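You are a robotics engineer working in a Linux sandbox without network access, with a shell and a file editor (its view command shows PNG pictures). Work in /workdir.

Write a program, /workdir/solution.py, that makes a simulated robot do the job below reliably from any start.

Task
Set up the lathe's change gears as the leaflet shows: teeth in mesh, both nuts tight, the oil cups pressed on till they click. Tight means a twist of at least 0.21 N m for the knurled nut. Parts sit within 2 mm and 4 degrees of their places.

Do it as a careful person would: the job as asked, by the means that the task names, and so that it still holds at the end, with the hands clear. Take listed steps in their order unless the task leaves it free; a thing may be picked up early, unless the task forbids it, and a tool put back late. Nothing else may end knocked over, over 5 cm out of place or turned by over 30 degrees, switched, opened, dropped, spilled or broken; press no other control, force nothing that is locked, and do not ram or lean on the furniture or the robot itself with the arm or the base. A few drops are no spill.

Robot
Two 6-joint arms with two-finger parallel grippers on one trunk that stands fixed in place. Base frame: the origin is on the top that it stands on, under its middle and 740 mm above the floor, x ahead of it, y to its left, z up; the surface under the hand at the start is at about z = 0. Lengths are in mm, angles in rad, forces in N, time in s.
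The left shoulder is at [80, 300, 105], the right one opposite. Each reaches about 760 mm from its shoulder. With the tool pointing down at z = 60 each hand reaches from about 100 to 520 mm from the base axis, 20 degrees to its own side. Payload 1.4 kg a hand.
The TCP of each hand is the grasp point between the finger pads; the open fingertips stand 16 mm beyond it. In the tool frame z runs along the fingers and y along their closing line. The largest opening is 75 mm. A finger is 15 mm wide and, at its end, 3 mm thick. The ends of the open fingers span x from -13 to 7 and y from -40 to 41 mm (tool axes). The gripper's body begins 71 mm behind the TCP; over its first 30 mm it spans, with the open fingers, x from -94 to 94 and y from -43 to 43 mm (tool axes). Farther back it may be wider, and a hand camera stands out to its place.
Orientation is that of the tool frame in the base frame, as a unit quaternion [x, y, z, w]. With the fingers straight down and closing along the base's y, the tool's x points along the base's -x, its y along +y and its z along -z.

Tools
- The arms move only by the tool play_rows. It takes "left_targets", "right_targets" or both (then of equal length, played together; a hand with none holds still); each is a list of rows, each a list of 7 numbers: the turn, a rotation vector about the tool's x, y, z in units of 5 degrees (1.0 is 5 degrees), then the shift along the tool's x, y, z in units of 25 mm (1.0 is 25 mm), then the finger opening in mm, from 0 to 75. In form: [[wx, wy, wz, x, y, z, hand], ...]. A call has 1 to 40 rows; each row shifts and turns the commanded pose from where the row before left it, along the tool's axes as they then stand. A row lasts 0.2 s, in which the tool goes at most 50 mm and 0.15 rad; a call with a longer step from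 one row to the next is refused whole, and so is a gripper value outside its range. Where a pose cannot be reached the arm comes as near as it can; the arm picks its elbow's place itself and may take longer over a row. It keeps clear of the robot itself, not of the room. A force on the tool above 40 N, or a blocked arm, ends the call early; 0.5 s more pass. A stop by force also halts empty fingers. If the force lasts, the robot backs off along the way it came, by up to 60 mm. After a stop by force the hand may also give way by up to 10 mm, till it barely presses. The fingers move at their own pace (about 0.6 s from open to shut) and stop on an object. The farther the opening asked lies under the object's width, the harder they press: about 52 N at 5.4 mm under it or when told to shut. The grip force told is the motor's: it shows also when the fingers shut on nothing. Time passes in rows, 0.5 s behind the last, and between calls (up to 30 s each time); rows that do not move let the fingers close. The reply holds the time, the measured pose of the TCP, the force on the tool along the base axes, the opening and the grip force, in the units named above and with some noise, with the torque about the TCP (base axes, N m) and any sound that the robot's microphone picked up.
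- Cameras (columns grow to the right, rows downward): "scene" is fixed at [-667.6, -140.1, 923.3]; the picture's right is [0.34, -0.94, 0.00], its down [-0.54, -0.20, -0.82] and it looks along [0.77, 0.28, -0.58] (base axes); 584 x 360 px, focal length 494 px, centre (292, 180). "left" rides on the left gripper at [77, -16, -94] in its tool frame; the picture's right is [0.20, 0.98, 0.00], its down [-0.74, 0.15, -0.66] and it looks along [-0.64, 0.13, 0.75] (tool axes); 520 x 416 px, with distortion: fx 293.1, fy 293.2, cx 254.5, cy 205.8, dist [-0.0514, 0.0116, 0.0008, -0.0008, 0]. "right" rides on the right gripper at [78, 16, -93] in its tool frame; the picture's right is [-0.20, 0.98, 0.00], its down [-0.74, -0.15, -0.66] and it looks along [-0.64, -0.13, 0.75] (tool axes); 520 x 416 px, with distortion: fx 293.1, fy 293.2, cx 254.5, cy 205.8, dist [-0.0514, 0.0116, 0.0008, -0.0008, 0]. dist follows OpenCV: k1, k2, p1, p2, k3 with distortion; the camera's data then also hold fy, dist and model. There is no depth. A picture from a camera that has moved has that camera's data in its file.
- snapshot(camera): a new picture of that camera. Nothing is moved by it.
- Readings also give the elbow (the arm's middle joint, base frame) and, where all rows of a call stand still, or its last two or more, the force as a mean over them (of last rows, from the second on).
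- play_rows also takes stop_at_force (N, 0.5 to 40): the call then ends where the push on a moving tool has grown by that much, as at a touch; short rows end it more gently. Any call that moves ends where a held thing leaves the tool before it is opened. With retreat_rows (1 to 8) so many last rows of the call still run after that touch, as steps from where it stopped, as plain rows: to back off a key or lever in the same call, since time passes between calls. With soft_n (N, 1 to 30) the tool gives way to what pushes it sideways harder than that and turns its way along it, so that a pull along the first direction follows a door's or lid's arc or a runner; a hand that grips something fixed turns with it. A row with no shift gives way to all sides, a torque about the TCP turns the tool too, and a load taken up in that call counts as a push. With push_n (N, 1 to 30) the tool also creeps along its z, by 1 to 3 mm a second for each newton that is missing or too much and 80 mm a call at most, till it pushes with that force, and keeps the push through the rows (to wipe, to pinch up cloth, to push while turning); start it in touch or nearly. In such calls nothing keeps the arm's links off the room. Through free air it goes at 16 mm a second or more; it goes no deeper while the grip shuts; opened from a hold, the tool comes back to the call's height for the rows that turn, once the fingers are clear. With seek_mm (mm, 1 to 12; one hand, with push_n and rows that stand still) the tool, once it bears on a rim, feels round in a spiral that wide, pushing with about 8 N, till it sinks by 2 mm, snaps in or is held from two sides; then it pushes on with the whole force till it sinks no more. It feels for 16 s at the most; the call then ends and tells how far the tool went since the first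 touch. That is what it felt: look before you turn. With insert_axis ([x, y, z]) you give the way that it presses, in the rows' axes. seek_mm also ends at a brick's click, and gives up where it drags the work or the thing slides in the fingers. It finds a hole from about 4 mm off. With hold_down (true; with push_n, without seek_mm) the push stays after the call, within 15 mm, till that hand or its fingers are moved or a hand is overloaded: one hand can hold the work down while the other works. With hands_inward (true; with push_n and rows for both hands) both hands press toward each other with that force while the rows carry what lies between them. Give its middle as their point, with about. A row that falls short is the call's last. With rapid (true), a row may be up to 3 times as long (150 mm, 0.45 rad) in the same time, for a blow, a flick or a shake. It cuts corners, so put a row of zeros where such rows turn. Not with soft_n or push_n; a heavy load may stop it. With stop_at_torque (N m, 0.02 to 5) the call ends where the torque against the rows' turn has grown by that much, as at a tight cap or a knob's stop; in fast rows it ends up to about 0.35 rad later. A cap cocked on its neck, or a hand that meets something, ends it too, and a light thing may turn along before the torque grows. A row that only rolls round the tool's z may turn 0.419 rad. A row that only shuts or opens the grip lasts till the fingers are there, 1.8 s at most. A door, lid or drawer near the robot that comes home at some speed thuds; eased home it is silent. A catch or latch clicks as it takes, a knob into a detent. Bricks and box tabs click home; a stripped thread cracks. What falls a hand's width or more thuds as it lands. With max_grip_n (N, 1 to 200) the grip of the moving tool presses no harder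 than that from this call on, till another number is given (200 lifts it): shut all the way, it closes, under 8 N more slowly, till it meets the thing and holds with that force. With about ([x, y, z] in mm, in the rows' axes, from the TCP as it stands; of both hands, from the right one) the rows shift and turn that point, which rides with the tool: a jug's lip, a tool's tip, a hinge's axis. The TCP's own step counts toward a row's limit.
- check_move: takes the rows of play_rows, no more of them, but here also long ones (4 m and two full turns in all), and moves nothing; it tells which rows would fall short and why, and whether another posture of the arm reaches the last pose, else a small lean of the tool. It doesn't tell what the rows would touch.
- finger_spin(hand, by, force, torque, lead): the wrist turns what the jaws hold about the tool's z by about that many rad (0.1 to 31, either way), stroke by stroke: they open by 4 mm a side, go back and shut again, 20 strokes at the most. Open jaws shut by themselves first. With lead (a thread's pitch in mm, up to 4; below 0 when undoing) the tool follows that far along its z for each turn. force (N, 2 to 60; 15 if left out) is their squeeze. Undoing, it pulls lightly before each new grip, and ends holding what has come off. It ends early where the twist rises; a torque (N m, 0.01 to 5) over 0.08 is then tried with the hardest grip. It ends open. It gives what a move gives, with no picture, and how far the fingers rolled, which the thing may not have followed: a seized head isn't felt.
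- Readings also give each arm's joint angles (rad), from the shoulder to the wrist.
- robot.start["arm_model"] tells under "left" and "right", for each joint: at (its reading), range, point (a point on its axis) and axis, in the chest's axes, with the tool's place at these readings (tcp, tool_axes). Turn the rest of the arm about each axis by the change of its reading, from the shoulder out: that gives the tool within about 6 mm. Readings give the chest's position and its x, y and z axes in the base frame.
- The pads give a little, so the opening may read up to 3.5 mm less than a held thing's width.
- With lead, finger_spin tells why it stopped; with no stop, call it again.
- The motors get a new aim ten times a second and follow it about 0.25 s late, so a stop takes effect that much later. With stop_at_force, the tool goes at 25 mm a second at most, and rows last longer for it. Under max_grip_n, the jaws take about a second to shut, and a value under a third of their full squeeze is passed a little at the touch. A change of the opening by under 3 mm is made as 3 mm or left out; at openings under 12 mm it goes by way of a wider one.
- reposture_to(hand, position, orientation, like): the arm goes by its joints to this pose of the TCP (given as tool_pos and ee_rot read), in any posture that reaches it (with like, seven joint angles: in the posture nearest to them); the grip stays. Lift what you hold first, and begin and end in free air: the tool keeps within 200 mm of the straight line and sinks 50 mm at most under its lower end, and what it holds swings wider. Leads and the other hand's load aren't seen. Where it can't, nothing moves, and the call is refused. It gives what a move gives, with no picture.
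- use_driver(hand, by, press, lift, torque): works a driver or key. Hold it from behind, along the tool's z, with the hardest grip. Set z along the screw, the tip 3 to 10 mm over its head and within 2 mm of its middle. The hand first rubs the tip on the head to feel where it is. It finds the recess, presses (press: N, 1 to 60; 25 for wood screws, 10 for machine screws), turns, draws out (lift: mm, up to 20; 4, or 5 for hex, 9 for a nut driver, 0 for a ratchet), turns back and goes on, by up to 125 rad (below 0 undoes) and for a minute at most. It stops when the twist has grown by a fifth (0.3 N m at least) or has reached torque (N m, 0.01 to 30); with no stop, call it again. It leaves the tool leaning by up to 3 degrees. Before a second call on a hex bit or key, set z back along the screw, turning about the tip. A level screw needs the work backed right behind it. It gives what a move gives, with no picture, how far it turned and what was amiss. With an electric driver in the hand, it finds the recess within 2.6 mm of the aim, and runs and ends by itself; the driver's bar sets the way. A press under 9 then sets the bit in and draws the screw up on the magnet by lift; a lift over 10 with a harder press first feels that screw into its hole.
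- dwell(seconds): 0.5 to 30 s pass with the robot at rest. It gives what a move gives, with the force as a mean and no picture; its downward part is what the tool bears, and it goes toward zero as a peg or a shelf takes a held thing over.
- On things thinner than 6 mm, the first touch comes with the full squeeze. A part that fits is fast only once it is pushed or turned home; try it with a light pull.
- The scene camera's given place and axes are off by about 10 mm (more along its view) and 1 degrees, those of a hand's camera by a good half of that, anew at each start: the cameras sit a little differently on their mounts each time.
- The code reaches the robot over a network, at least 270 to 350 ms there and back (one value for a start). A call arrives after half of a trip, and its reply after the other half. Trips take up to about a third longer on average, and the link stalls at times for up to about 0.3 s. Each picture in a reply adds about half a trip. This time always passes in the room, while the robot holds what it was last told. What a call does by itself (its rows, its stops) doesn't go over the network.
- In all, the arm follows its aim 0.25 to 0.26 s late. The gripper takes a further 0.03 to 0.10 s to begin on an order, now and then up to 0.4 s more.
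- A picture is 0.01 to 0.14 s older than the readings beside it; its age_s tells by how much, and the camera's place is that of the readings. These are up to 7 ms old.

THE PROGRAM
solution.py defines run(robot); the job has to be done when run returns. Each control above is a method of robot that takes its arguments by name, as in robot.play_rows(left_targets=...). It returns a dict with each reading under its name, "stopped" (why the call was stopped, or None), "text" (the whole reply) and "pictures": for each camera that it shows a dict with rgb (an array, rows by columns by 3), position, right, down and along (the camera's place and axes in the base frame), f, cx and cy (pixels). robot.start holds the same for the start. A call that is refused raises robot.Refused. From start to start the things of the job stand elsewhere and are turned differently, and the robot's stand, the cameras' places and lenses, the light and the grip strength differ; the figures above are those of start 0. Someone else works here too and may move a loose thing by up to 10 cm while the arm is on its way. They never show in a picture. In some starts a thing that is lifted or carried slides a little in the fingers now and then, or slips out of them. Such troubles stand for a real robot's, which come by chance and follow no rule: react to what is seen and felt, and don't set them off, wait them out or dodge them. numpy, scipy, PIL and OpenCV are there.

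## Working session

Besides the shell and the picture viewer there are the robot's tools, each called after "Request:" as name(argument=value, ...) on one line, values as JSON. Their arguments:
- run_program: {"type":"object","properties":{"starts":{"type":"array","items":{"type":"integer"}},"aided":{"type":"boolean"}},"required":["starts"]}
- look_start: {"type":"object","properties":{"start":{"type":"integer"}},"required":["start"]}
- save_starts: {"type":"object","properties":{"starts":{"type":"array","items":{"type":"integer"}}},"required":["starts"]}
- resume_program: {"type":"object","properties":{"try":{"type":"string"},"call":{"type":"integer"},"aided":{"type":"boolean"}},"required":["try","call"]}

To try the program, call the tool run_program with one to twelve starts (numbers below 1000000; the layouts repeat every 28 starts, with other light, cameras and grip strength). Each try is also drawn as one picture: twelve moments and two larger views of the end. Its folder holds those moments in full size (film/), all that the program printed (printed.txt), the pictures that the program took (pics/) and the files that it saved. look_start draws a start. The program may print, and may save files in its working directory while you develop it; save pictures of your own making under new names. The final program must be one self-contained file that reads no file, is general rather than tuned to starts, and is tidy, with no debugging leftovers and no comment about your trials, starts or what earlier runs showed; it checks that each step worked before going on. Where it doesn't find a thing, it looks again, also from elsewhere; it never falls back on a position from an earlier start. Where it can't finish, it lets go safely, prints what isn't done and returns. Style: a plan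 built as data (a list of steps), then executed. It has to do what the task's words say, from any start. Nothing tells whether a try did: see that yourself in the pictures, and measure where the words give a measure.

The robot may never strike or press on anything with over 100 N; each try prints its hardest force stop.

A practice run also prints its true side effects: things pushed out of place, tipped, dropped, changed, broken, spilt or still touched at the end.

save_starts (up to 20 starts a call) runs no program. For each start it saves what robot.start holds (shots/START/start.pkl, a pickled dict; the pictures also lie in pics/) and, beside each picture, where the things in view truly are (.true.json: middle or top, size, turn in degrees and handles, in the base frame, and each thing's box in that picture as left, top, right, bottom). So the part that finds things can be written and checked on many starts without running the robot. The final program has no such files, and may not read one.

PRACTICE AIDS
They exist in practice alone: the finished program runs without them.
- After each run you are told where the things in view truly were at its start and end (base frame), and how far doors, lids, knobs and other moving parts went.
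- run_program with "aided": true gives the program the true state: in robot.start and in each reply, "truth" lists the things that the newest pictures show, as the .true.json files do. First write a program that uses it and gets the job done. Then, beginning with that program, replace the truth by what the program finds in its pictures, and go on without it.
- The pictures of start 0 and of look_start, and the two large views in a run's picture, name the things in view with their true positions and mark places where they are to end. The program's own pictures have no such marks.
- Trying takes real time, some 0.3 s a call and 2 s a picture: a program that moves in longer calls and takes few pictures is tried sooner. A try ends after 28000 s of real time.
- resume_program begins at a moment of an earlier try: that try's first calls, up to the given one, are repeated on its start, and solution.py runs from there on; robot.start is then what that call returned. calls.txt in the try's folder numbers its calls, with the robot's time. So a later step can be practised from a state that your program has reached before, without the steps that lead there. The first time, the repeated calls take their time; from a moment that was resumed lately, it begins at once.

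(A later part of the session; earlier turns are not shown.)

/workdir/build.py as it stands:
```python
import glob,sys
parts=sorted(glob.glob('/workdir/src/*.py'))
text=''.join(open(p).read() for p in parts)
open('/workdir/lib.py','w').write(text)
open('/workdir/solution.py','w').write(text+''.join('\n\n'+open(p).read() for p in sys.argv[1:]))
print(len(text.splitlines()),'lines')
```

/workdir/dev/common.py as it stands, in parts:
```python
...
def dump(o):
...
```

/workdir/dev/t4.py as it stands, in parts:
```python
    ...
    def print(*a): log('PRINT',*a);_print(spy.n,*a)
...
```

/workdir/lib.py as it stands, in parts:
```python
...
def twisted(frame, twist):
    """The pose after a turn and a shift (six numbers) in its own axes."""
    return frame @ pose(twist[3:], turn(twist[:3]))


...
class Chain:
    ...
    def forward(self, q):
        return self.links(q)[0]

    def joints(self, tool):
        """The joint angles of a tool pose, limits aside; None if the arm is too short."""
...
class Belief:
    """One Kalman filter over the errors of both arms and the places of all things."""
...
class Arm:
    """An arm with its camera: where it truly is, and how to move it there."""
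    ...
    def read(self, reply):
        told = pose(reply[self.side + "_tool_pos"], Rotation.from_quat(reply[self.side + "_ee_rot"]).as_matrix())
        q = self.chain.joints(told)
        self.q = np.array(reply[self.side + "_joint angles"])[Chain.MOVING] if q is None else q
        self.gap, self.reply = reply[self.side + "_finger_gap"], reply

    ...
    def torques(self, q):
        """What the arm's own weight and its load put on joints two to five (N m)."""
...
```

```bash
cd /workdir; cat src/11_fitting* src/12_plan*; cat dev/common.py dev/t4.py dev/cfg.py lg.sh
```

```text
# ---------------------------------------------------------------- putting a part on its stud

class Fitting:
    """One step of the plan: a part's way from the table to its seat. Heights are those of its underside."""

    HOVER = 117.0
    BUSHING_TOP = 69.5
    THREAD_TOP, PITCH = 91.0, 1.5
    SINK = 0.12         # mm by which the readings sink for each newton of push
    HARDEST = 30.0      # N

    def __init__(self, bench, step):
        self.bench, self.arm, self.step, self.kind, self.seat = bench, bench.main, step, step.kind, step.seat
        self.entry = self.BUSHING_TOP if self.kind.rounds[-1][4] > 8 else TIPS["A" if self.kind is BAR else step.stud]
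        self.yaw, self.aside = 0.0, np.zeros(2)
        self.found_at, self.visited, self.fast = None, False, False

    # ---- poses

    @property
    def axis(self):
        return self.bench.plate.frame @ upright(STUDS[self.step.stud], 0)

    @property
    def place(self):
        """The part in the hand, from the foot of the stud."""
        return inverse(self.axis) @ self.arm.tool @ self.arm.in_hand

    @property
    def height(self):
        return self.place[2, 3] + self.SINK * self.arm.push

    def tool_for(self, height, turned=0.0, aside=(0, 0)):
        return self.axis @ upright(*(self.aside + aside), height, self.yaw + turned) @ inverse(self.arm.in_hand)

    def yaws(self, in_hand):
        """The part's turns on the stud at which the hand has room from above it down to its seat."""
        arm, router = self.arm, Router(self.bench, self.arm, alone=True)
        ahead = arm.bearing(self.axis[:3, 3]) - heading_of(self.axis @ inverse(in_hand))
        for yaw in sorted((0, np.pi), key=lambda each: abs(wrap(each - ahead))) if self.kind.slab else ahead + np.array(TURNS):
            stations = [arm.within_reach(self.axis @ upright(0, 0, height, yaw) @ inverse(in_hand), 0.06)
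                        for height in (self.HOVER, (self.HOVER + self.seat) / 2, self.seat)]
            if all(q is not None and router.clearance(q, self.kind.grip[0] + 14, loaded=False) > 0.5 for q in stations):
                yield yaw

    def suits(self, in_hand):
        """Whether the part can be fitted as it sits in the hand."""
        tilt = np.arctan2(-in_hand[0, 2], -in_hand[2, 2])
        return -0.1 < tilt < 0.53 and any(True for _ in self.yaws(in_hand))

    def arc(self, sense, height, gap, roll):
        """The hand's way round the stud as far as it can go, in steps of roll (rad)."""
        router, stations = Router(self.bench, self.arm), []
        while len(stations) * roll < 4.2:
            q = self.arm.within_reach(self.tool_for(height, sense * roll * (len(stations) + 1)), 0.1)
            if q is None or router.clearance(q, gap, loaded=False) < 0:
                break
            stations.append(q)
        return stations

    # ---- getting the part onto the stud

    def line_up(self):
        """Carries the part over the stud and measures both there."""
        bench, arm, self.aside, self.fast = self.bench, self.arm, np.zeros(2), False
        take_turn(bench, arm)
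        for self.yaw in itertools.islice(self.yaws(arm.in_hand), 5):
            if not Router(bench, arm).travel([self.tool_for(self.HOVER)], margin=0):
                continue
            self.visited = True
            check_hold(arm)
            picture = bench.look(arm)
            if not bench.measure_held(arm, picture):
                continue
            if bench.measure_plate(arm, picture) or bench.recognise_plate(arm, picture):
                if np.linalg.norm(self.place[:2, 3]) < 15 and arm.within_reach(self.tool_for(self.seat)) is not None:
                    break
        else:
            raise Failure(f"the {self.kind.name} could not be lined up with the stud")
        if self.entry < 80:
            arm.settle(self.tool_for(self.HOVER - 4), 1.8, 5.0)
            arm.go(arm.line(self.tool_for(self.entry + 8)), pace=10)
        arm.settle(self.tool_for(self.entry + 4.5), 0.9, 3.0)

    def descend(self, height, push):
        self.arm.go([self.arm.reach(self.tool_for(height))], pace=5, push=push, free=False)
        check_hold(self.arm)

    def stir(self, radius, push):
        """Circles the part round the stud's axis, and rocks it about that axis, while pressing it down."""
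        height, rock = self.height - 1, 2.0 / self.kind.teeth if self.kind.teeth else radius / 100
        tools = [self.tool_for(height, rock * np.sin(2 * angle), radius * direction(angle)[:2])
                 for angle in np.arange(1, 13) * np.pi / 6]
        self.arm.go([self.arm.reach(tool) for tool in [*tools, self.tool_for(height)]], pace=15, push=push, free=False)
        check_hold(self.arm)

    def lower(self, goal):
        """Slides the part down to a height, stirring it where it catches and pressing harder where it is snug."""
        push, stalls = 0.0, 0
        while self.height > goal + 1.5:
            before = self.height
            aim = max(before - (8 if before > self.entry - 3 else 16), goal - 3)
            self.descend(aim, push)
            stalls = stalls + 1 if self.height > before - 1.2 else 0
            if stalls and self.height < goal + 3:
                break
            if stalls > 7:
                raise Failure(f"the {self.kind.name} sticks {self.height - goal:.0f} mm above its seat")
            snug = self.height < self.entry - 2 and self.entry == self.BUSHING_TOP
            meshing = self.kind.teeth and abs(self.height - self.seat - 12) < 3
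            push = float(np.clip(push + (0.4 if snug else 0.15) * (self.height - aim), 0, self.HARDEST))
            if stalls and (meshing or not snug or stalls > 3):
                self.stir(1.0 if snug else min(0.5 + stalls, 4.5), push if snug else min(push + 1, 4))

    # ---- the ways of bringing a part home

    def slide_on(self):
        self.lower(self.seat)
        self.descend(self.height - 4, self.arm.push + 6)
        self.fast = True

    def drop_on_dogs(self):
        """Turns the gear until the pockets under it fall over the dogs of the gear below."""
        self.lower(self.seat + 4)
        self.descend(self.seat - 1, push=2)
        riding, roll = self.height, 0.08
        for sense in (-1, 1):
            stations = self.arc(sense, self.seat - 1, self.kind.grip[0] + 14, roll)
            while stations and self.height > max(riding - 2.6, self.seat + 1):
                self.arm.go(stations[:10], pace=15, push=2, free=False)
                check_hold(self.arm)
                self.yaw, stations = self.yaw + sense * roll * len(stations[:10]), stations[10:]
        self.descend(self.height - 3, push=6)
        self.fast = True

    def screw_on(self):
        """Runs the nut down its thread stroke by stroke, and tightens it."""
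        arm, roll, gap = self.arm, 0.13, self.kind.grip[0] + 15
        self.lower(self.THREAD_TOP)
        height = min(self.height, self.THREAD_TOP)
        for _ in range(30):
            stations = self.arc(-1, height - 1, gap, roll)
            try:
                arm.go(stations[:1], pace=20, push=2, free=False, max_grip_n=25)
                arm.go(stations[1:], pace=20, push=2, free=False, stop_at_torque=0.3)
            except Stopped as stop:
                if "torque" not in str(stop):
                    raise
                self.yaw = yaw_of(self.place)
                if self.tighten():
                    return
            check_hold(arm)
            height = max(height - self.PITCH * roll * len(stations) / (2 * np.pi), self.seat)
            self.yaw = yaw_of(self.place)
            arm.release(gap)
            stations = self.arc(1, height + 0.5, gap, roll)
            arm.go(stations, pace=20, then_open=0)
            self.yaw += roll * len(stations)
        raise Failure("the nut does not come tight")

    def tighten(self):
        """Turns the nut on slowly until the pads would slip; tells whether it withstood enough."""
        stations = self.arc(-1, self.height, self.kind.grip[0], 0.04)[:5]
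        self.arm.play([q + self.arm.give(q, 1) for q in stations])
        self.fast = len(stations) == 5 and self.arm.reply[self.arm.side + "_torque"][2] > 0.3
        return self.fast

    def snap_on(self):
        """Presses the cup harder and harder until it clicks."""
        self.arm.heard = ""
        self.lower(self.seat + 1)
        for push in range(6, 28, 3):
            if not self.arm.heard:
                self.descend(self.height - 1, push)
        self.fast = self.fast or bool(self.arm.heard)

    # ---- checking, and trying again

    def inspect(self):
        """Looks how high the part is on the stud, from a second side if it does not seem to be home."""
        bench, arm, top = self.bench, self.arm, self.axis @ pose(UP * (self.seat + self.kind.height))
        for turned in (0, 0.7, -0.7):
            poses = views(arm, top[:3, 3], max(140 - top[2, 3], 55), turns=(turned, turned / 2))
            if not turned or Router(bench, arm).travel(poses):
                picture = bench.look(arm)
                bench.measure_plate(arm, picture)
                earlier, self.found_at = self.found_at, bench.height_on_stud(picture, self.kind, self.axis, self.seat - 2.5, self.entry + 3)
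                if self.found_at is not None and (self.home or earlier is not None and abs(earlier - self.found_at) < 1.5):
                    break
                self.found_at = earlier if self.found_at is None else self.found_at

    @property
    def home(self):
        return self.found_at is not None and abs(self.found_at - self.seat) < 1.8

    def take_again(self):
        """Takes hold of the part where it sits on the stud."""
        thing = Thing(self.bench.belief, self.kind, self.axis @ upright(0, 0, self.found_at))
        grasp = self.grasp_on_stud(thing)
        take_hold(self.arm, thing, grasp)
        self.yaw, self.aside, self.visited = yaw_of(self.place), np.zeros(2), True

    def grasp_on_stud(self, thing):
        arm, router = self.arm, Router(self.bench, self.arm)
        for tilt, turned in itertools.product(TILTS[:4], (0, np.pi) if self.kind.slab else TURNS):
            grasp = Grasp(arm, self.kind, turned + (yaw_of(self.axis) if self.kind.slab else arm.bearing(self.axis[:3, 3])), tilt, 16)
            arm.opening = grasp.opening
            if grasp.clearance(router, thing.frame) > 0 and router.travel([grasp.hover(thing.frame)], margin=0):
                return grasp
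        raise Failure(f"there is no clear way to the {self.kind.name} on its stud")

    def withdraw(self):
        """Leaves the part if it is on the stud, and brings the hands up; looks at the stud if they were there."""
        self.found_at = None
        for arm in self.bench.arms:
            if arm.held and not arm.holds(self.kind):
                arm.held, self.bench.last_known = None, arm.tool[:3, 3] * [1, 1, 0]
            threaded = arm is self.arm and np.linalg.norm(self.place[:2, 3]) < 8 and self.height < self.entry - 3
            if arm.held and not threaded:
                lift(arm, 15)
            elif arm.tool[2, 3] < 150 or arm.held:
                let_go(arm, self.kind)
        if self.visited and not self.arm.held:
            self.visited = False
            lift(self.arm, max(140 - self.arm.tool[2, 3], 1))
            self.inspect()

    def carry_out(self):
        bench, arm = self.bench, self.arm
        for attempt in range(8):
            try:
                for each in bench.arms:
                    if each.held and (each is not arm or attempt % 2 == 0 or not self.suits(arm.in_hand)):
                        set_down(bench, each)
                if self.found_at is not None:
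                    self.take_again()
                else:
                    if not arm.held:
                        fetch(bench, self.kind, self.suits)
                    self.line_up()
                self.step.way(self)
            except Failure as trouble:
                print(f"Trouble: {trouble}.")
            with contextlib.suppress(Failure):
                self.withdraw()
            if self.home and (self.fast or self.step.way is Fitting.slide_on):
                bench.fitted.append((self.kind, upright(STUDS[self.step.stud], 0, self.seat)))
                bench.wanted.remove(self.kind)
                bench.last_known = None
                return
        raise Failure(f"the {self.kind.name} could not be fitted on stud {self.step.stud}")


# ---------------------------------------------------------------- the plan

@dataclass(frozen=True)
class Step:
    kind: Kind
    stud: str
    seat: float         # the height of the part's underside when it is home
    way: object = Fitting.slide_on


PLAN = [
    Step(BUSHING, "A", 18.5), Step(BUSHING, "B", 18.5), Step(BUSHING, "C", 18.5),
    Step(STEEL, "A", 21.7), Step(IRON, "B", 21.7), Step(SPACER, "C", 21.7),
    Step(SPACER, "A", 45.4), Step(BRASS, "B", 45.4, Fitting.drop_on_dogs), Step(FIBER, "C", 45.4),
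    Step(BAR, "B", 70.0), Step(WASHER, "A", 78.0), Step(WASHER, "C", 78.0),
    Step(NUT, "A", 82.0, Fitting.screw_on), Step(NUT, "C", 82.0, Fitting.screw_on),
    Step(CUP, "A", 97.2, Fitting.snap_on), Step(CUP, "B", 83.0, Fitting.snap_on), Step(CUP, "C", 97.2, Fitting.snap_on),
]


def clear_hands(bench):
    """Sets down whatever is still held and draws both arms back."""
    for arm in bench.arms:
        with contextlib.suppress(Failure):
            if arm.held:
                set_down(bench, arm)
        with contextlib.suppress(Failure):
            rest(bench, arm)


def run(robot):
    bench, to_do = Bench(robot, [step.kind for step in PLAN]), list(PLAN)
    try:
        survey(bench)
        while to_do:
            Fitting(bench, to_do[0]).carry_out()
            to_do.pop(0)
    except Failure as trouble:
        print(f"Giving up: {trouble}.")
    clear_hands(bench)
    print("Not done: " + ", ".join(f"{step.kind.name} on {step.stud}" for step in to_do) if to_do else "All done.")
import pickle,time
np.set_printoptions(suppress=True,precision=1,linewidth=200)
NAMES={'gear plate':PLATE,'flanged bushing':BUSHING,'small steel gear':STEEL,'large iron gear':IRON,'small brass gear':BRASS,'large fiber gear':FIBER,'spacer':SPACER,'tie bar':BAR,'thick washer':WASHER,'knurled nut':NUT,'oil cup':CUP}
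def overlay(pic,items,sc=2,teeth=True,crop=None,text=''):
    im=cv2.resize(pic.rgb[:,:,::-1],None,fx=sc,fy=sc,interpolation=cv2.INTER_CUBIC)
    for kind,fr in items:
        P,D=outline(kind,apply(inverse(fr),pic.eye),teeth);P=apply(fr,P);ok=pic.shows(P)&~hides(kind,fr,P,pic.eye,-.1)
        for k2,f2 in items:
            if f2 is not fr: ok&=~hides(k2,f2,P,pic.eye,.3)
        for u in pic.project(P[ok]): cv2.circle(im,tuple(np.round((u+.5)*sc-.5).astype(int).tolist()),1,(0,255,0),-1)
    if crop is not None:
        u=np.clip(np.round(pic.project(crop[0])[0]*sc).astype(int),crop[1],np.array(im.shape[1::-1])-crop[1]);im=im[u[1]-crop[1]:u[1]+crop[1],u[0]-crop[1]:u[0]+crop[1]]
    im=np.ascontiguousarray(im[::-1,::-1]);cv2.putText(im,text,(4,16),0,.5,(0,255,255),1);return im
def sheet(ims,path,cols):
    ims=list(ims)+[ims[0]*0]*(-len(ims)%cols);cv2.imwrite(path,np.vstack([np.hstack(ims[k:k+cols]) for k in range(0,len(ims),cols)]))
CAP=200
class Spy:
    def __init__(s,robot,n=0): s.r=robot;s.n=n;s.last=n+CAP;s.start=robot.start;s.Refused=robot.Refused;s.log=[]
    def __getattr__(s,name):
        def f(**k):
            if s.n>=s.last: raise SystemExit('call cap')
            s.n+=1;r=getattr(s.r,name)(**k)
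            s.log.append((name,k,{a:({c:{x:y for x,y in p.items() if x!='rgb'} for c,p in b.items()} if a=='pictures' else b) for a,b in r.items()}));return r
        return f
def dump(o):
    def conv(x,seen):
        if id(x) in seen: return seen[id(x)]
        if isinstance(x,Spy): return ('@robot',)
        if isinstance(x,Kind): return ('@kind',x.name)
        if type(x).__name__ in globals() and hasattr(x,'__dict__') and not isinstance(x,(Picture,Rotation)):
            d={'@class':type(x).__name__};seen[id(x)]=d;d.update({k:conv(v,seen) for k,v in x.__dict__.items()});return d
        if isinstance(x,Picture): return None
        if isinstance(x,list): return [conv(v,seen) for v in x]
        if isinstance(x,tuple): return tuple(conv(v,seen) for v in x)
        if isinstance(x,dict): return {k:conv(v,seen) for k,v in x.items() if k not in('pictures','arm_model')}
        return x
    return conv(o,{})
def undump(o,robot):
    KN={v.name:v for v in globals().values() if isinstance(v,Kind)}
    def conv(x,seen):
        if id(x) in seen: return seen[id(x)]
        if isinstance(x,tuple) and len(x) and isinstance(x[0],str) and x[0]=='@robot': return robot
        if isinstance(x,tuple) and len(x) and isinstance(x[0],str) and x[0]=='@kind': return KN[x[1]]
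        if isinstance(x,dict) and '@class' in x:
            y=object.__new__(globals()[x['@class']]);seen[id(x)]=y;y.__dict__.update({k:conv(v,seen) for k,v in x.items() if k!='@class'});return y
        if isinstance(x,list): return [conv(v,seen) for v in x]
        if isinstance(x,tuple): return tuple(conv(v,seen) for v in x)
        if isinstance(x,dict): return {k:conv(v,seen) for k,v in x.items()}
        return x
    return conv(o,{})
def checkpoint(b,tag):
    pickle.dump(dump(b),open(f'ck_{b.robot.n}.pkl','wb'));print('== checkpoint',tag,b.robot.n)
def restore(robot,run,n):
    return undump(pickle.load(open(f'/workdir/runs/{run}/ck_{n}.pkl','rb')),Spy(robot,n))
import os,sys,traceback
RESUME=None
LOGF=open('log.txt','w');SPY=[None];BENCH=[None];RECS=[];DEPTH=[0]
def now(): 
    return SPY[0].log[-1][2].get('time',0) if SPY[0].log else 0
def log(*a):
    print(f'{SPY[0].n:4d} {now():6.1f}','  '*DEPTH[0],*a,file=LOGF,flush=True)
def truth():
    for e in SPY[0].log[::-1]:
        if e[2].get('truth'): return e[2]['truth']
    return []
def near_truth(kind,frame):
    c=apply(frame,UP*kind.height/2);T=[t for t in truth() if NAMES.get(t['name']) is kind]
    if not T: return ''
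    t=min(T,key=lambda t:np.linalg.norm(np.array(t['centre'])-c));return f"err {c-np.array(t['centre'])}"
def wrapf(owner,name,before=None,after=None,quiet=False):
    f=getattr(owner,name) if owner else globals()[name]
    @functools.wraps(f)
    def g(*a,**k):
        if not quiet: log(name,before(*a,**k) if before else '')
        DEPTH[0]+=not quiet
        try: r=f(*a,**k)
        except Failure as e: DEPTH[0]-=not quiet;log(name,'FAILS',e);raise
        DEPTH[0]-=not quiet
        if after: log(name,'->',after(r,*a,**k))
        return r
    if owner: setattr(owner,name,g)
    else: globals()[name]=g
    return g
def tilt_of(t): return np.arctan2(t[2,0],-t[2,2])
def armtext(a):
    t=a.tool;r=a.reply;return f"{a.side[0]} {t[:3,3]} h{wrap(heading_of(t)-a.bearing(t[:3,3])):.2f} t{tilt_of(t):.2f} gap {a.gap:.1f} F{np.array(r[a.side+'_wrist_force'])} tz {r[a.side+'_torque'][2]:.2f}"
def fittext(f):
    p=f.place;return f"h {f.height:.1f} xy {p[:2,3]} lean {lean_of(p):.1f} yaw {yaw_of(p):.2f} push {f.arm.push}"
def held_text(a): return f"in_hand {a.in_hand[:3,3]} tilt {np.arctan2(-a.in_hand[0,2],-a.in_hand[2,2]):.3f} side {a.in_hand[1,2]:.3f}"
def patch():
    play=Arm.play
    def p(s,path,**k):
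        try: play(s,path,**k)
        finally: log('.',len(path),k or '',armtext(s),s.reply['stopped'] or '',*[l for l in s.reply['text'].splitlines() if l.startswith('heard')])
    Arm.play=p
    look=Bench.look
    def l(s,arm):
        pic=look(s,arm);RECS.append(dict(n=SPY[0].n,side=arm and arm.side,rgb=pic.rgb,camera=pic.camera.copy(),clear=np.packbits(pic.clear),wood=pic.wood,focal=pic.focal,centre=pic.centre,dist=pic.dist,truth=SPY[0].log[-1][2].get('truth'),bench=pickle.dumps(dump(s))));log('look',len(RECS)-1);return pic
    Bench.look=l
    fb=fit_best
    def fit(pic,kind,*a,**k):
        r=fb(pic,kind,*a,**k);log('fit',kind.name,f'q {r.quality:.2f} n {r.count}',r.frame[:3,3],f'lean {lean_of(r.frame):.1f}');return r
    globals()['fit_best']=fit
    wrapf(Bench,'measure_part',after=lambda r,b,a,p,t:f"{r} {t.frame[:3,3]} {near_truth(t.kind,t.frame)}",quiet=True)
    wrapf(Bench,'measure_held',after=lambda r,b,a,p:f"{r} {held_text(a)} {near_truth(a.held.kind,a.tool@a.in_hand)}",quiet=True)
    wrapf(Bench,'review',after=lambda r,b,p:' '.join(f"{t.kind.name[:4]}({t.frame[0,3]:.0f},{t.frame[1,3]:.0f}){t.trust:.1f}" for t in r),quiet=True)
    wrapf(Bench,'height_on_stud',after=lambda r,*a:r,quiet=True)
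    wrapf(Arm,'settle',after=lambda r,a,t,*k:nudge_between(t,a.tool_at(a.q))[3:],quiet=True)
    wrapf(Router,'travel',after=lambda r,*a,**k:r,quiet=True)
    for n in('survey','find_plate','practise','rest','search','fetch','lift','let_go','set_down','clear_hands'): wrapf(None,n)
    wrapf(None,'approach',after=lambda r,*a:f"{r[1].arm.side} tilt {r[1].tilt} spare {r[1].spare}")
    wrapf(None,'take_hold',after=lambda r,a,*k:held_text(a))
    for n in('descend','stir'): wrapf(Fitting,n,after=lambda r,f,*a,**k:f"{np.round(a,1)} {k or ''} {fittext(f)}",quiet=True)
    for n in('line_up','lower','tighten','take_again'): wrapf(Fitting,n,after=lambda r,f,*a:f"{r} {fittext(f)}")
    wrapf(Fitting,'inspect',after=lambda r,f:f"{f.found_at} seat {f.seat} {near_truth(f.kind,f.axis@upright(0,0,f.seat))}")
    co=Fitting.carry_out
    def c(f):
        pickle.dump(dump(f.bench),open(f'ck_{SPY[0].n}.pkl','wb'));log('=====',f.kind.name,f.step.stud,f'real {time.time()-T0:.0f} cpu {time.process_time():.0f}');co(f)
    Fitting.carry_out=c
    def pr(*a): log('PRINT',*a);__builtins__['print'](SPY[0].n,*a) if isinstance(__builtins__,dict) else __builtins__.print(SPY[0].n,*a)
    return pr
_print=print
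def log(*a):
    _print(f'{SPY[0].n:4d} {now():6.1f}','  '*DEPTH[0],*a,file=LOGF,flush=True)
_run=run;T0=time.time()
def run(robot):
    global print,survey,Bench
    globals()['CAP']=DEVCAP
    SPY[0]=spy=Spy(robot,RESUME[1] if RESUME else 0);patch()
    def print(*a): log('PRINT',*a);_print(spy.n,*a)
    try:
        if RESUME:
            b=undump(pickle.load(open(f'/workdir/runs/{RESUME[0]}/ck_{RESUME[1]}.pkl','rb')),spy);to_do=PLAN[len(b.fitted):][:DEVSTEPS]
            try:
                for s in to_do: Fitting(b,s).carry_out()
            except Failure as e: print('Giving up',e)
            clear_hands(b)
        else:
            del PLAN[DEVSTEPS:];_run(spy)
    except SystemExit as e: print('exit',e)
    except Exception: print(traceback.format_exc())
    finally:
        log('end',f'real {time.time()-T0:.0f} cpu {time.process_time():.0f}');pickle.dump(RECS,open('recs.pkl','wb'));pickle.dump(spy.log,open('calls.pkl','wb'))
DEVCAP=750;DEVSTEPS=17
#!/bin/bash
# lg.sh run from to [all]
if [ -z "$4" ]; then F='  \. \|travel ->\|  lift\|search\|fit gear plate\|review ->'; else F='XXXX'; fi
awk -v a=$2 -v b=$3 '$1>=a && $1<=b' runs/$1/log.txt | grep -v "$F" | sed -E 's/^ *([0-9]+) +[0-9.]+ +/\1 /; s/ +/ /g; s/\[ /[/g' | cut -c1-${W:-140}
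```

```bash
cd /workdir; W=170 ./lg.sh 044_start2 48 66 a; echo ------; W=170 ./lg.sh 044_start5 76 92 a
```

```text
48 look 15
48 fit gear plate q 0.68 n 211 [365.3 154.1 0.4] lean 0.0
48 height_on_stud -> 18.10770275069808
48 inspect -> 18.10770275069808 seat 18.5 err [-1.2 -0.2 -0.3]
48 ===== bushing B real 74 cpu 9
48 fetch 
48 approach 
48 search 
49 . 15 l [559.3 481.8 83.3] h0.01 t-0.57 gap 41.8 F[9.9 2.6 1.8] tz -0.02 
49 travel -> True
50 look 16
50 fit gear plate q 0.00 n 0 [364.9 153.8 -0.1] lean 0.1
50 review -> bush(580,479)1.5
50 fit bushing q 0.78 n 100 [573.4 476.8 6.5] lean 0.9
50 measure_part -> True [571.7 475.4 0.1] err [2.7 -2.6 -0.5]
50 search 
51 . 2 l [567.9 471.5 104.9] h-0.00 t-0.52 gap 41.8 F[-8.8 -2.3 -3.9] tz 0.06 
51 travel -> True
52 look 17
52 fit gear plate q 0.00 n 0 [365.1 154. -0.1] lean 0.2
52 review -> bush(570,476)1.5
52 fit bushing q 0.73 n 100 [566.4 474. 4.4] lean 0.5
52 measure_part -> True [565.9 474. 0.1] err [-3.1 -4. -0.5]
52 approach -> left tilt 0.47 spare 24
52 take_hold 
53 . 8 l [561.3 471.6 40.1] h-0.00 t-0.45 gap 41.8 F[7.8 2.5 1.4] tz -0.01 
54 . 1 l [562.2 474.5 39.9] h-0.00 t-0.46 gap 41.8 F[2.7 1. -0.2] tz 0.04 
55 . 1 l [563.1 472.3 39. ] h-0.00 t-0.46 gap 41.8 F[10.3 3. 1.5] tz 0.02 
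56 . 2 l [562.1 473.8 47.5] h-0.00 t-0.48 gap 41.8 F[8.7 3.2 1.2] tz -0.05 
57 . 2 l [562.6 471.7 49.5] h-0.00 t-0.48 gap 41.8 F[-7.6 -2.2 -2.4] tz 0.01 
58 . 2 l [563.2 473.8 50.3] h-0.00 t-0.48 gap 41.8 F[1.6 0.8 0.8] tz 0.00 
58 settle -> [0.7 1. 6.8]
58 take_hold FAILS the fingers did not get down round the bushing
58 fetch FAILS the fingers did not get down round the bushing
58 PRINT Trouble: the fingers did not get down round the bushing.
58 let_go 
59 . 1 {'then_open': 31.6} l [563.8 472.4 51.1] h-0.00 t-0.48 gap 31.7 F[-5. -1.5 -0.5] tz -0.02 
59 lift 
60 . 4 l [566.3 473.9 112.9] h-0.00 t-0.52 gap 31.7 F[-9.1 -3.9 -2.7] tz -0.03 
60 fetch 
60 approach 
60 search 
61 . 1 l [545.3 466.7 69.5] h-0.00 t-0.40 gap 41.8 F[10.3 3. 0.7] tz -0.04 
61 travel -> True
62 look 18
62 fit gear plate q 0.00 n 0 [365.2 154.1 -0.1] lean 0.3
62 review -> bush(471,519)1.5 bush(573,478)1.5
62 fit bushing q 0.75 n 100 [569.1 476. 3.3] lean 0.4
62 measure_part -> True [568.9 475.9 0.1] err [-0.1 -2.1 -0.5]
62 approach -> left tilt 0.47 spare 24
62 take_hold 
63 . 8 l [562.3 474.3 46.6] h-0.00 t-0.46 gap 41.8 F[6.1 2.1 1.4] tz -0.03 
64 . 1 l [566.1 473.1 44.6] h-0.00 t-0.47 gap 41.8 F[3.2 1.5 1.8] tz -0.01 
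65 . 1 l [566.5 475.4 44.8] h-0.00 t-0.47 gap 41.8 F[4. 0.9 0. ] tz -0.03 
65 settle -> [0.9 0.6 1.3]
66 . 0 {'then_open': 0, 'max_grip_n': 200} l [566.6 475.6 44.8] h-0.00 t-0.48 gap 17.0 F[4.7 1.4 1.3] tz -0.03 
66 take_hold -> in_hand [18.5 0. 40.8] tilt 0.476 side -0.001
66 lift 
------
76 look 19
76 fit gear plate q 0.68 n 296 [383.5 189.4 0.2] lean 0.1
76 height_on_stud -> 16.715372241902543
76 inspect -> 16.715372241902543 seat 18.5 err [-1.7 -0.3 -0.1]
76 ===== bushing C real 118 cpu 10
76 fetch 
76 approach 
76 search 
77 . 20 l [578.1 555.9 94.8] h-0.00 t-0.60 gap 41.8 F[3. 2.2 2. ] tz 0.07 
77 travel -> True
78 look 20
78 fit gear plate q 0.00 n 0 [383.8 189.4 0. ] lean 0.1
78 review -> bush(610,608)0.5
78 search 
79 . 2 l [586.5 599.8 84.3] h-0.00 t-0.68 gap 41.8 F[-9.9 -4.5 -2.9] tz -0.04 
79 travel -> True
80 look 21
80 fit gear plate q 0.00 n 0 [383.8 189.4 0. ] lean 0.1
80 review -> bush(609,608)0.9
80 fit bushing q 0.71 n 100 [610.1 609.2 0.1] lean 0.1
80 measure_part -> True [610.3 609. 0. ] err [-0.7 0. -0.6]
80 approach -> left tilt 0.7 spare 24
80 take_hold 
81 . 6 l [605.5 608.4 30.8] h-0.00 t-0.68 gap 41.8 F[10.8 5.9 1.3] tz -0.05 
82 . 2 l [605. 608. 43.6] h-0.00 t-0.71 gap 41.8 F[10.8 6.4 0.3] tz -0.02 
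83 . 2 l [605.6 608. 42.4] h-0.00 t-0.71 gap 41.8 F[-0.3 0.2 -0.8] tz -0.01 
84 . 1 l [606.4 608.7 48.4] h-0.00 t-0.71 gap 41.8 F[-6.4 -4.1 -1.7] tz -0.02 
85 . 2 l [606.1 608.5 48.8] h-0.00 t-0.71 gap 41.8 F[0.3 1.5 0.3] tz -0.01 
86 . 2 l [605.7 608.1 47.4] h-0.00 t-0.71 gap 41.8 F[-5. -2. 0.1] tz -0.08 
86 settle -> [0.1 1.6 4.7]
86 take_hold FAILS the fingers did not get down round the bushing
86 fetch FAILS the fingers did not get down round the bushing
86 PRINT Trouble: the fingers did not get down round the bushing.
86 let_go 
87 . 1 {'then_open': 31.6} l [607. 610.9 53.9] h-0.00 t-0.72 gap 31.9 F[-5.6 -2.5 -2.1] tz 0.00 
87 lift 
88 . 4 l [609.6 611.8 99.5] h-0.00 t-0.76 gap 31.9 F[-5.3 -3.4 -0.1] tz -0.01 
88 fetch 
88 approach 
88 search 
89 . 1 l [586.4 596.7 61.1] h-0.00 t-0.63 gap 41.8 F[10.8 4.9 -0.4] tz 0.01 
89 travel -> True
90 look 22
90 fit gear plate q 0.00 n 0 [383.8 189.3 0. ] lean 0.1
90 review -> bush(613,606)1.2
90 fit bushing q 0.62 n 100 [610.9 606.2 1.6] lean 0.1
90 measure_part -> True [611. 606. 0.] err [-0. -3. -0.6]
90 approach -> left tilt 0.7 spare 24
90 take_hold 
91 . 7 l [604.4 604.2 32.9] h0.01 t-0.67 gap 41.8 F[10.2 6.8 1. ] tz -0.06 
92 . 2 l [606.3 604.5 41.6] h0.01 t-0.70 gap 41.8 F[8.6 6.6 0.1] tz -0.03 
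92 settle -> [-0. 1.1 -1.2]
```

```bash
cd /workdir; W=150 ./lg.sh 044_start5 108 135; echo ------; W=150 ./lg.sh 044_start5 290 316
```

```text
108 look 25
108 fit bushing q 0.67 n 79 [336.7 147.8 116. ] lean 2.4
108 fit bushing q 0.68 n 79 [337. 147.7 115.8] lean 2.2
108 measure_held -> True in_hand [9. -0.2 41.6] tilt 0.247 side 0.003 err [-3.3 1.6 1.3]
111 settle -> [-0.4 0.6 -0.7]
111 line_up -> None h 109.5 xy [-0.2 -0.7] lean 0.0 yaw 1.52 push 0.0
111 lower 
112 descend -> [101.5 0. ] h 107.0 xy [0.5 2.2] lean 1.1 yaw 1.52 push 0.0
113 descend -> [99. 0.8] h 106.6 xy [-0.8 2.1] lean 1.2 yaw 1.52 push 0.829153343042595
114 stir -> [1.5 3. ] h 107.0 xy [-0.8 1.8] lean 1.0 yaw 1.53 push 2.956825043214608
115 descend -> [99. 2.] h 106.6 xy [-1. 1.9] lean 1.0 yaw 1.52 push 1.956825043214608
116 stir -> [2.5 4. ] h 107.0 xy [-1.1 1.7] lean 0.7 yaw 1.52 push 4
117 descend -> [99. 3.1] h 106.6 xy [0.4 2.3] lean 0.8 yaw 1.52 push 3.093768176339463
118 stir -> [3.5 4. ] h 107.3 xy [-1. 1.6] lean 0.8 yaw 1.51 push 4
119 descend -> [99.3 4.2] h 106.9 xy [-0.6 1.8] lean 0.8 yaw 1.52 push 4.233002012265642
120 stir -> [4.5 4. ] h 107.2 xy [-0.1 1.9] lean 1.0 yaw 1.51 push 4
121 descend -> [99.2 5.4] h 107.1 xy [0.7 2.3] lean 1.0 yaw 1.52 push 5.375814184807592
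122 stir -> [4.5 4. ] h 107.3 xy [-0.4 1.9] lean 0.6 yaw 1.51 push 4
123 descend -> [99.3 6.6] h 107.0 xy [-0.1 1.7] lean 0.8 yaw 1.51 push 6.550295609407277
124 stir -> [4.5 4. ] h 107.2 xy [-0. 1.5] lean 0.5 yaw 1.51 push 4
125 descend -> [99.2 7.7] h 106.8 xy [0.1 1.8] lean 0.7 yaw 1.52 push 7.7086467703916295
126 stir -> [4.5 4. ] h 107.0 xy [-0.1 1.9] lean 0.6 yaw 1.51 push 4
127 descend -> [99. 8.8] h 106.9 xy [0.3 1.9] lean 0.9 yaw 1.51 push 8.845255955011671
127 lower FAILS the bushing sticks 88 mm above its seat
127 PRINT Trouble: the bushing sticks 88 mm above its seat.
128 set_down 
130 look 26
130 fit bushing q 0.72 n 79 [383.7 341.5 18.9] lean 1.1
130 fit bushing q 0.73 n 79 [383.7 341.5 18.9] lean 1.1
130 measure_held -> True in_hand [8.1 -0.2 41.8] tilt 0.230 side 0.005 err [-1.8 -0.5 0.3]
131 settle -> [-1.1 -0.1 1. ]
132 let_go 
134 fetch 
134 approach 
------
290 line_up 
292 look 42
292 fit spacer q 0.96 n 56 [435. 238.7 119.6] lean 0.4
292 measure_held -> True in_hand [6.1 0.1 29.1] tilt 0.214 side -0.000 err [-1.1 0.8 -0.5]
294 settle -> [-1.3 0.1 0.1]
297 settle -> [0.8 -0.4 -1.4]
297 line_up -> None h 72.6 xy [-0.4 0.8] lean 0.1 yaw 3.04 push 0.0
297 lower 
298 descend -> [64.6 0. ] h 69.5 xy [-1.3 1.4] lean 0.7 yaw 3.03 push 0.0
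299 descend -> [61.5 0.7] h 68.9 xy [-0.8 1.6] lean 0.8 yaw 3.03 push 0.7354133960466605
300 stir -> [1.5 2.8] h 69.5 xy [-0.9 1.2] lean 0.7 yaw 3.03 push 2.8455745338027767
301 descend -> [61.5 1.8] h 68.9 xy [-0.9 1.3] lean 0.7 yaw 3.04 push 1.8455745338027767
302 stir -> [2.5 4. ] h 69.3 xy [-0.8 1.2] lean 0.8 yaw 3.02 push 3.9527476833800357
303 descend -> [61.3 3. ] h 69.0 xy [-0. 2.] lean 0.9 yaw 3.03 push 2.9527476833800357
304 stir -> [3.5 4. ] h 69.2 xy [-1. 1.1] lean 1.2 yaw 3.02 push 4
305 descend -> [61.2 4.1] h 69.1 xy [0.6 2.1] lean 1.0 yaw 3.03 push 4.119270128143013
306 stir -> [4.5 4. ] h 69.4 xy [-1.2 1.4] lean 1.1 yaw 3.02 push 4
307 descend -> [61.4 5.3] h 68.8 xy [0.5 2.3] lean 1.1 yaw 3.03 push 5.303222416074965
308 stir -> [4.5 4. ] h 69.3 xy [-0.3 2.1] lean 1.0 yaw 3.02 push 4
309 descend -> [61.3 6.4] h 68.5 xy [-0.4 1.9] lean 1.0 yaw 3.03 push 6.416773020396544
310 stir -> [4.5 4. ] h 69.4 xy [-1.5 1.4] lean 1.3 yaw 3.02 push 4
311 descend -> [61.4 7.5] h 69.1 xy [0.3 2.4] lean 1.2 yaw 3.03 push 7.4946146474590645
312 stir -> [4.5 4. ] h 69.2 xy [-1.4 1.7] lean 1.2 yaw 3.02 push 4
313 descend -> [61.2 8.6] h 69.0 xy [-0.8 1.7] lean 1.0 yaw 3.02 push 8.64895834710071
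313 lower FAILS the spacer sticks 24 mm above its seat
313 PRINT Trouble: the spacer sticks 24 mm above its seat.
314 line_up 
316 look 43
316 fit spacer q 0.95 n 56 [433.4 239.8 117.2] lean 0.6
316 measure_held -> True in_hand [6.1 0.1 28.9] tilt 0.213 side -0.003 err [-0.7 0.8 0.1]
```

```bash
cd /workdir; python build.py >/dev/null; cat > exp/lag1.py <<'E'
import sys,pickle;sys.path.insert(0,'/workdir')
from lib import *
np.set_printoptions(suppress=True,precision=1,linewidth=200)
def load(run,start):
    calls=pickle.load(open(f'/workdir/runs/{run}/calls.pkl','rb'))
    st=pickle.load(open(f'/workdir/shots/{start}/start.pkl','rb'))
    class R: pass
    R.start=st
    b=Belief();arms={s:Arm(R,s,b) for s in('left','right')}
    cmd={s:a.chain.forward(a.q) for s,a in arms.items()};out=[]
    for n,(name,k,r) in enumerate(calls,1):
        if name!='play_rows': continue
        s='left' if 'left_targets' in k else 'right';a=arms[s];q0=a.q.copy();path=[a.chain.joints(cmd[s])]
        for row in k[s+'_targets']:
            cmd[s]=twisted(cmd[s],np.r_[np.array(row[:3])*np.radians(5),np.array(row[3:6])*25]);path.append(a.chain.joints(cmd[s]))
        a.read(r)
        if any(p is None for p in path): print('none',n);break
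        out.append(dict(n=n,side=s,q0=q0,q=a.q.copy(),path=np.array(path),tau=a.torques(a.q)[0],gap=a.gap,stopped=r['stopped'],F=np.array(r[s+'_wrist_force']),T=np.array(r[s+'_torque']),open=k[s+'_targets'][-1][6],tcp=a.chain.forward(a.q)[:3,3],t=r['time']))
        if r['stopped']: cmd[s]=a.chain.forward(a.q);out[-1]['reset']=1
    return out
if __name__=='__main__':
    D={s:load(f'044_start{s}',s) for s in(1,2,3,5)};pickle.dump(D,open('/workdir/exp/lag.pkl','wb'))
    for s,d in D.items(): print(s,len(d),[(e['n'],e['stopped'][:20]) for e in d if e['stopped']][:5])
    for e in D[2][:60]:
        print(e['n'],e['side'][0],len(e['path'])-1,'lag',(e['path'][-1]-e['q'])*1000,'moved',np.clip((e['q']-e['q0'])*1000,-99,99),'tau',e['tau'],'gap %.0f'%e['gap'])
E
python exp/lag1.py
```

```text
none 158
none 534
none 405
1 673 [(479, 'stopped in row 27 (l'), (552, 'stopped in row 31 (l'), (554, 'stopped in row 2 (le'), (645, 'stopped in row 19 (l'), (657, 'stopped in row 4 (le')]
2 120 []
3 456 [(446, 'stopped in row 23 (l'), (511, 'stopped in row 15 (l')]
5 351 [(190, 'stopped in row 6 (le'), (249, 'stopped in row 8 (le')]
1 l 10 lag [  2.3  -6.3  11.   12.6  11.7 -13.2] moved [  7.7 -99.   99.   39.2   9.2 -12.3] tau [ 1.9  4.6  0.2 -0. ] gap 0
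2 r 10 lag [ -0.1  -7.1  11.6   9.2   9.3 -21.6] moved [ 39.  -99.   99.   22.7  15.6 -99. ] tau [ 1.9  4.5  0.2 -0. ] gap 0
6 l 6 lag [  7.9  12.3 -19.4  -9.3  -1.2   4. ] moved [ 99.   99.  -99.  -99.  -12.6 -17.2] tau [4.4 4.7 0.4 0. ] gap 0
8 l 6 lag [  6.8  16.2 -26.1  19.   15.6  36.1] moved [ 27.1  99.  -99.   44.7  99.   99. ] tau [6.  4.6 0.2 0. ] gap 0
10 l 11 lag [ -6.2  16.6 -21.5  13.5 -16.4 -40.7] moved [-76.8  11.7 -29.5  22.7 -99.  -99. ] tau [6.1 4.6 0.2 0. ] gap 0
12 l 8 lag [  3.1 -13.1   9.7  -8.4   6.3   6.7] moved [ 49.8 -30.   93.6 -99.   99.   99. ] tau [ 6.   4.7  0.3 -0. ] gap 0
14 l 12 lag [-4.5 -2.7 10.   8.3  1.1 -4.3] moved [-99.  -99.   99.   99.   26.9  99. ] tau [ 1.2  4.5  0.2 -0. ] gap 0
16 l 5 lag [  6.7  11.7 -16.6 -11.1  -6.5  -7.2] moved [ 99.   28.3  -6.  -12.2 -29.4 -88.5] tau [ 1.4  4.5  0.2 -0. ] gap 0
18 l 5 lag [  1.5  -2.9 -23.7  10.7  -0.5  -5.7] moved [ 99.  -15.7   6.1   3.  -16.5 -72.8] tau [ 1.3  4.5  0.2 -0. ] gap 0
20 l 5 lag [ 4.2  0.6 -5.2 12.6  9.7 -9.5] moved [ 99.  -36.7  13.   12.2  -6.6 -58.6] tau [ 1.1  4.5  0.2 -0. ] gap 0
22 l 5 lag [  2.2  -0.8   1.5  14.4  10.3 -16.1] moved [ 99.  -46.3  15.6  19.1  22.3 -22.1] tau [ 0.8  4.5  0.2 -0. ] gap 0
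24 l 4 lag [  7.2  -9.2  13.2 -12.   -8.1 -10.7] moved [ 99.  -99.   63.5 -43.7 -29.9 -21.1] tau [-0.1  4.6  0.5 -0. ] gap 0
26 l 26 lag [  1.4 -18.1  21.8 -32.2  -4.9   6. ] moved [-99.  99. -99. -99.  53.  99.] tau [ 8.9  4.7  0.2 -0. ] gap 41
28 l 10 lag [  3.3  15.4  17.1 -20.6 -10.4   5. ] moved [  8.7  23.7  99.  -99.  -19.4  -0.1] tau [ 9.   4.7  0.2 -0. ] gap 41
29 l 2 lag [ 0.1 18.2 10.4 -9.  12.9  2. ] moved [ -5.2  -1.9  13.2 -19.1   2.3   0.6] tau [ 9.   4.7  0.3 -0. ] gap 41
30 l 1 lag [-2.2 17.2 10.9 -8.9  6.6  0.2] moved [ 2.3  1.1 -0.5 -0.1  6.3  1.8] tau [ 9.   4.7  0.3 -0. ] gap 17
31 l 3 lag [  0.3 -23.  -31.7  24.4   7.9   0.9] moved [ -1.8   1.2 -62.7  77.4  -1.4  -1.5] tau [ 9.1  4.7  0.2 -0. ] gap 17
32 l 9 lag [  1.7 -20.7   4.8  14.2  -9.1 -11.1] moved [ 99.  -99.  -75.7  99.  -10.7 -16.7] tau [ 7.6  4.6  0.3 -0. ] gap 17
34 l 2 lag [ -4.5 -28.9  11.9 -20.7  -5.5  -4.8] moved [ -3.8 -11.1  59.6 -40.7  -1.6  -3.7] tau [ 7.6  4.6  0.2 -0. ] gap 17
35 l 1 lag [ -3.3 -32.6  15.4 -16.8  -0.6  -1.4] moved [ -1.9  -3.4   1.9 -14.8  -1.9   0.1] tau [ 7.6  4.7  0.3 -0. ] gap 17
36 l 1 lag [ -3.6 -28.9  11.8 -10.2  10.1   0.1] moved [  0.3 -11.   10.3  -6.6   5.2   1.8] tau [ 7.5  4.7  0.3 -0. ] gap 17
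37 l 2 lag [ -2.7 -29.8  13.8 -16.6  10.7   2.5] moved [ -0.6  -1.4  35.5 -28.2  -0.9  -0.5] tau [ 7.5  4.7  0.3 -0. ] gap 17
38 l 4 lag [ -1.1 -25.9   8.5 -13.4   9.2   6.5] moved [ -0.9 -12.3  82.7 -72.1   2.1  -1.1] tau [ 7.5  4.7  0.3 -0. ] gap 17
39 l 4 lag [  1.6 -27.3  14.9 -19.1   2.9   3. ] moved [  6.4  -2.1  63.2 -60.5   5.1   8.1] tau [ 7.5  4.7  0.3 -0. ] gap 17
40 l 4 lag [ -2.8 -20.5   4.9 -12.6 -17.1   1.2] moved [ -3.5  -5.6  69.6 -66.6  -4.   -1.2] tau [ 7.5  4.7  0.3 -0. ] gap 17
41 l 5 lag [ -1.4   7.   10.2 -17.4 -17.2   0.7] moved [ -0.8   2.9  50.  -54.9   0.2  -0.8] tau [ 7.5  4.7  0.3 -0. ] gap 17
42 l 3 lag [  0.3  17.7   8.6 -16.  -16.1   1.5] moved [ -0.9  -2.4  47.2 -53.   -1.   -0.9] tau [ 7.4  4.7  0.3 -0. ] gap 17
43 l 3 lag [  4.6  15.8  11.6 -15.9 -15.7   2.3] moved [  4.3  11.5  29.  -36.6  -0.2   0.2] tau [ 7.5  4.7  0.3 -0. ] gap 17
44 l 3 lag [ -1.   38.5  30.9 -19.7 -15.9   1.9] moved [-2.9  2.  -1.6  1.7 -0.4  1.4] tau [ 7.5  4.7  0.3 -0. ] gap 17
45 l 3 lag [ 2.3 -6.5 -4.5  0.3 -2.7  0.9] moved [ 0.3 -2.7  2.5 -3.8  0.6  0.2] tau [ 7.5  4.7  0.3 -0. ] gap 32
46 l 5 lag [  1.7 -13.6 -25.7  26.5  -2.9   0.8] moved [ -1.3 -25.5 -99.   99.   -0.2  -1.6] tau [ 7.4  4.8  0.3 -0. ] gap 32
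47 l 2 lag [  1.5   8.5 -19.4  28.3  -4.9   1.1] moved [ -0.8   4.  -99.   99.    1.8  -1.3] tau [ 7.4  4.8  0.3 -0. ] gap 32
49 l 15 lag [  1.8 -36.8  16.1 -32.5   2.3   8.4] moved [-99.   99.  -99.  -99.   20.6  31.9] tau [10.3  5.3  0.8 -0. ] gap 42
51 l 2 lag [  3.9  29.1 -30.   55.   -8.4 -10.8] moved [ 18.3  99.  -99.   99.  -13.9  -6.5] tau [10.7  5.1  0.8 -0. ] gap 42
53 l 8 lag [  3.2 -22.2  10.5 -18.    5.4  -4.4] moved [  0.4  12.2  99.  -99.   12.2  -3.8] tau [10.8  5.1  0.7 -0. ] gap 42
54 l 1 lag [ -0.6 -27.3  14.  -17.3   4.   -3.4] moved [ -4.5  -1.5   6.  -12.7   0.4   1.6] tau [10.8  5.1  0.7 -0. ] gap 42
55 l 1 lag [  4.  -34.6  10.5 -10.2   4.7  -0.7] moved [ 3.9 -1.6  6.9 -7.1 -1.9 -1.8] tau [10.8  5.1  0.7 -0. ] gap 42
56 l 2 lag [ -1.9 -22.9  -1.   15.5   3.    0.5] moved [ -2.7 -22.7  11.7  -3.8   2.    1.4] tau [10.7  5.1  0.7 -0. ] gap 42
57 l 2 lag [  2.7  11.  -16.9   8.    0.7   0.3] moved [ 4.1 -0.7 -6.7  7.8  1.1  1.5] tau [10.7  5.1  0.7 -0. ] gap 42
58 l 2 lag [ -2.2  19.5 -11.5   6.7  -0.4   1.1] moved [-3.6  1.8 -5.5 -0.6 -1.4 -1. ] tau [10.7  5.2  0.7 -0. ] gap 42
59 l 2 lag [-1.2 -9.9  2.8 -5.7 -4.7  3.4] moved [ 2.2  1.3 -5.6  4.4 -1.8 -1.4] tau [10.7  5.2  0.7 -0. ] gap 32
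60 l 4 lag [ -0.4  34.7 -33.8  36.2  -3.9   3.2] moved [ -1.7  34.5 -99.   99.   -1.2  -0.6] tau [10.8  5.   0.8 -0. ] gap 32
61 l 1 lag [ -1.  -33.6 -13.7 -19.3  -3.4   4.5] moved [  1.3 -19.   99.  -38.7   2.    2.5] tau [10.6  5.   0.6 -0. ] gap 42
63 l 8 lag [ -2.  -14.2  15.4 -25.2  -3.1   6.4] moved [ -3.8  13.9  76.1 -99.   -0.3  -0.6] tau [10.8  5.1  0.7 -0. ] gap 42
64 l 1 lag [  2.6 -13.7  14.5 -24.   -1.7   6.3] moved [  3.9  -0.9  13.2 -26.4  -1.    0.2] tau [10.8  5.1  0.7 -0. ] gap 42
65 l 1 lag [ -2.5 -13.8  14.1 -19.1  -1.4   5.5] moved [-3.5  0.1  0.4 -4.9  0.9  0.7] tau [10.9  5.1  0.7 -0. ] gap 42
66 l 1 lag [ -2.1 -12.4  11.2 -15.6  -1.    5.8] moved [-0.3 -1.4  2.9 -3.5 -0.4 -0.3] tau [10.8  5.1  0.7 -0. ] gap 17
67 l 2 lag [ -2.8  23.3 -45.1  38.2  -0.8   4.6] moved [  0.3   0.7 -97.8  76.6  -0.4   0.8] tau [10.8  5.1  0.7 -0. ] gap 17
68 l 20 lag [  3.9 -15.3  -1.9 -18.4  -5.3  -6.7] moved [ 99.  -99.   99.   11.9 -41.2 -36.6] tau [5.5 5.1 0.7 0. ] gap 17
70 l 5 lag [  2.5 -20.4  10.5 -30.2  11.9   9.8] moved [  2.4 -31.2  99.  -99.    7.4   9.4] tau [5.4 5.2 0.7 0. ] gap 17
71 l 1 lag [  0.1 -18.9  10.5 -25.1   6.8   6.8] moved [  2.4  -1.4  10.6 -22.6   5.8   0.8] tau [5.4 5.2 0.8 0. ] gap 17
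72 l 1 lag [ -5.7 -17.9   9.  -20.5   3.4   3.7] moved [-2.7 -4.8  1.7 -4.7  3.2  0.2] tau [ 5.3  5.2  0.8 -0. ] gap 17
73 l 2 lag [ -4.2 -14.    6.2   0.6  -0.8  -0.3] moved [-1.2 -0.   5.8  1.1  2.5  0.6] tau [ 5.3  5.2  0.8 -0. ] gap 17
74 l 3 lag [  0.1 -12.1  12.5 -29.8 -15.2  -3.6] moved [  4.4  -0.1  21.3 -23.4  -9.   -0. ] tau [5.3 5.2 0.8 0. ] gap 17
75 l 4 lag [ -3.6  12.7  10.4 -27.1   7.8  -6.5] moved [ -4.2   2.8  22.2 -22.    2.6  -0.3] tau [5.3 5.2 0.8 0. ] gap 17
76 l 4 lag [  0.9  10.4  15.4 -35.5   2.6  -8.8] moved [  4.8   8.4  48.1 -48.9   5.7  -0.1] tau [ 5.4  5.2  0.7 -0. ] gap 17
77 l 4 lag [ -4.   11.1   9.6 -33.   -0.   -7.8] moved [ -2.8   8.8  56.8 -61.4  -0.1  -2.8] tau [ 5.4  5.1  0.7 -0. ] gap 17
78 l 4 lag [  2.4  18.5  14.  -39.2   0.1  -5.5] moved [  3.1   6.   48.5 -61.3  -2.2  -0.9] tau [ 5.4  5.1  0.8 -0. ] gap 17
79 l 3 lag [ -5.1  13.    9.9 -28.7  -4.1  -5.9] moved [ -0.3  21.1  44.4 -62.4   4.2   3.2] tau [ 5.5  5.   0.7 -0. ] gap 17
80 l 2 lag [ -1.6  16.2  17.3 -40.4 -15.6  -2.6] moved [ -3.    6.5  15.4 -21.6  -7.9  -3.7] tau [5.5 5.  0.7 0. ] gap 17
```

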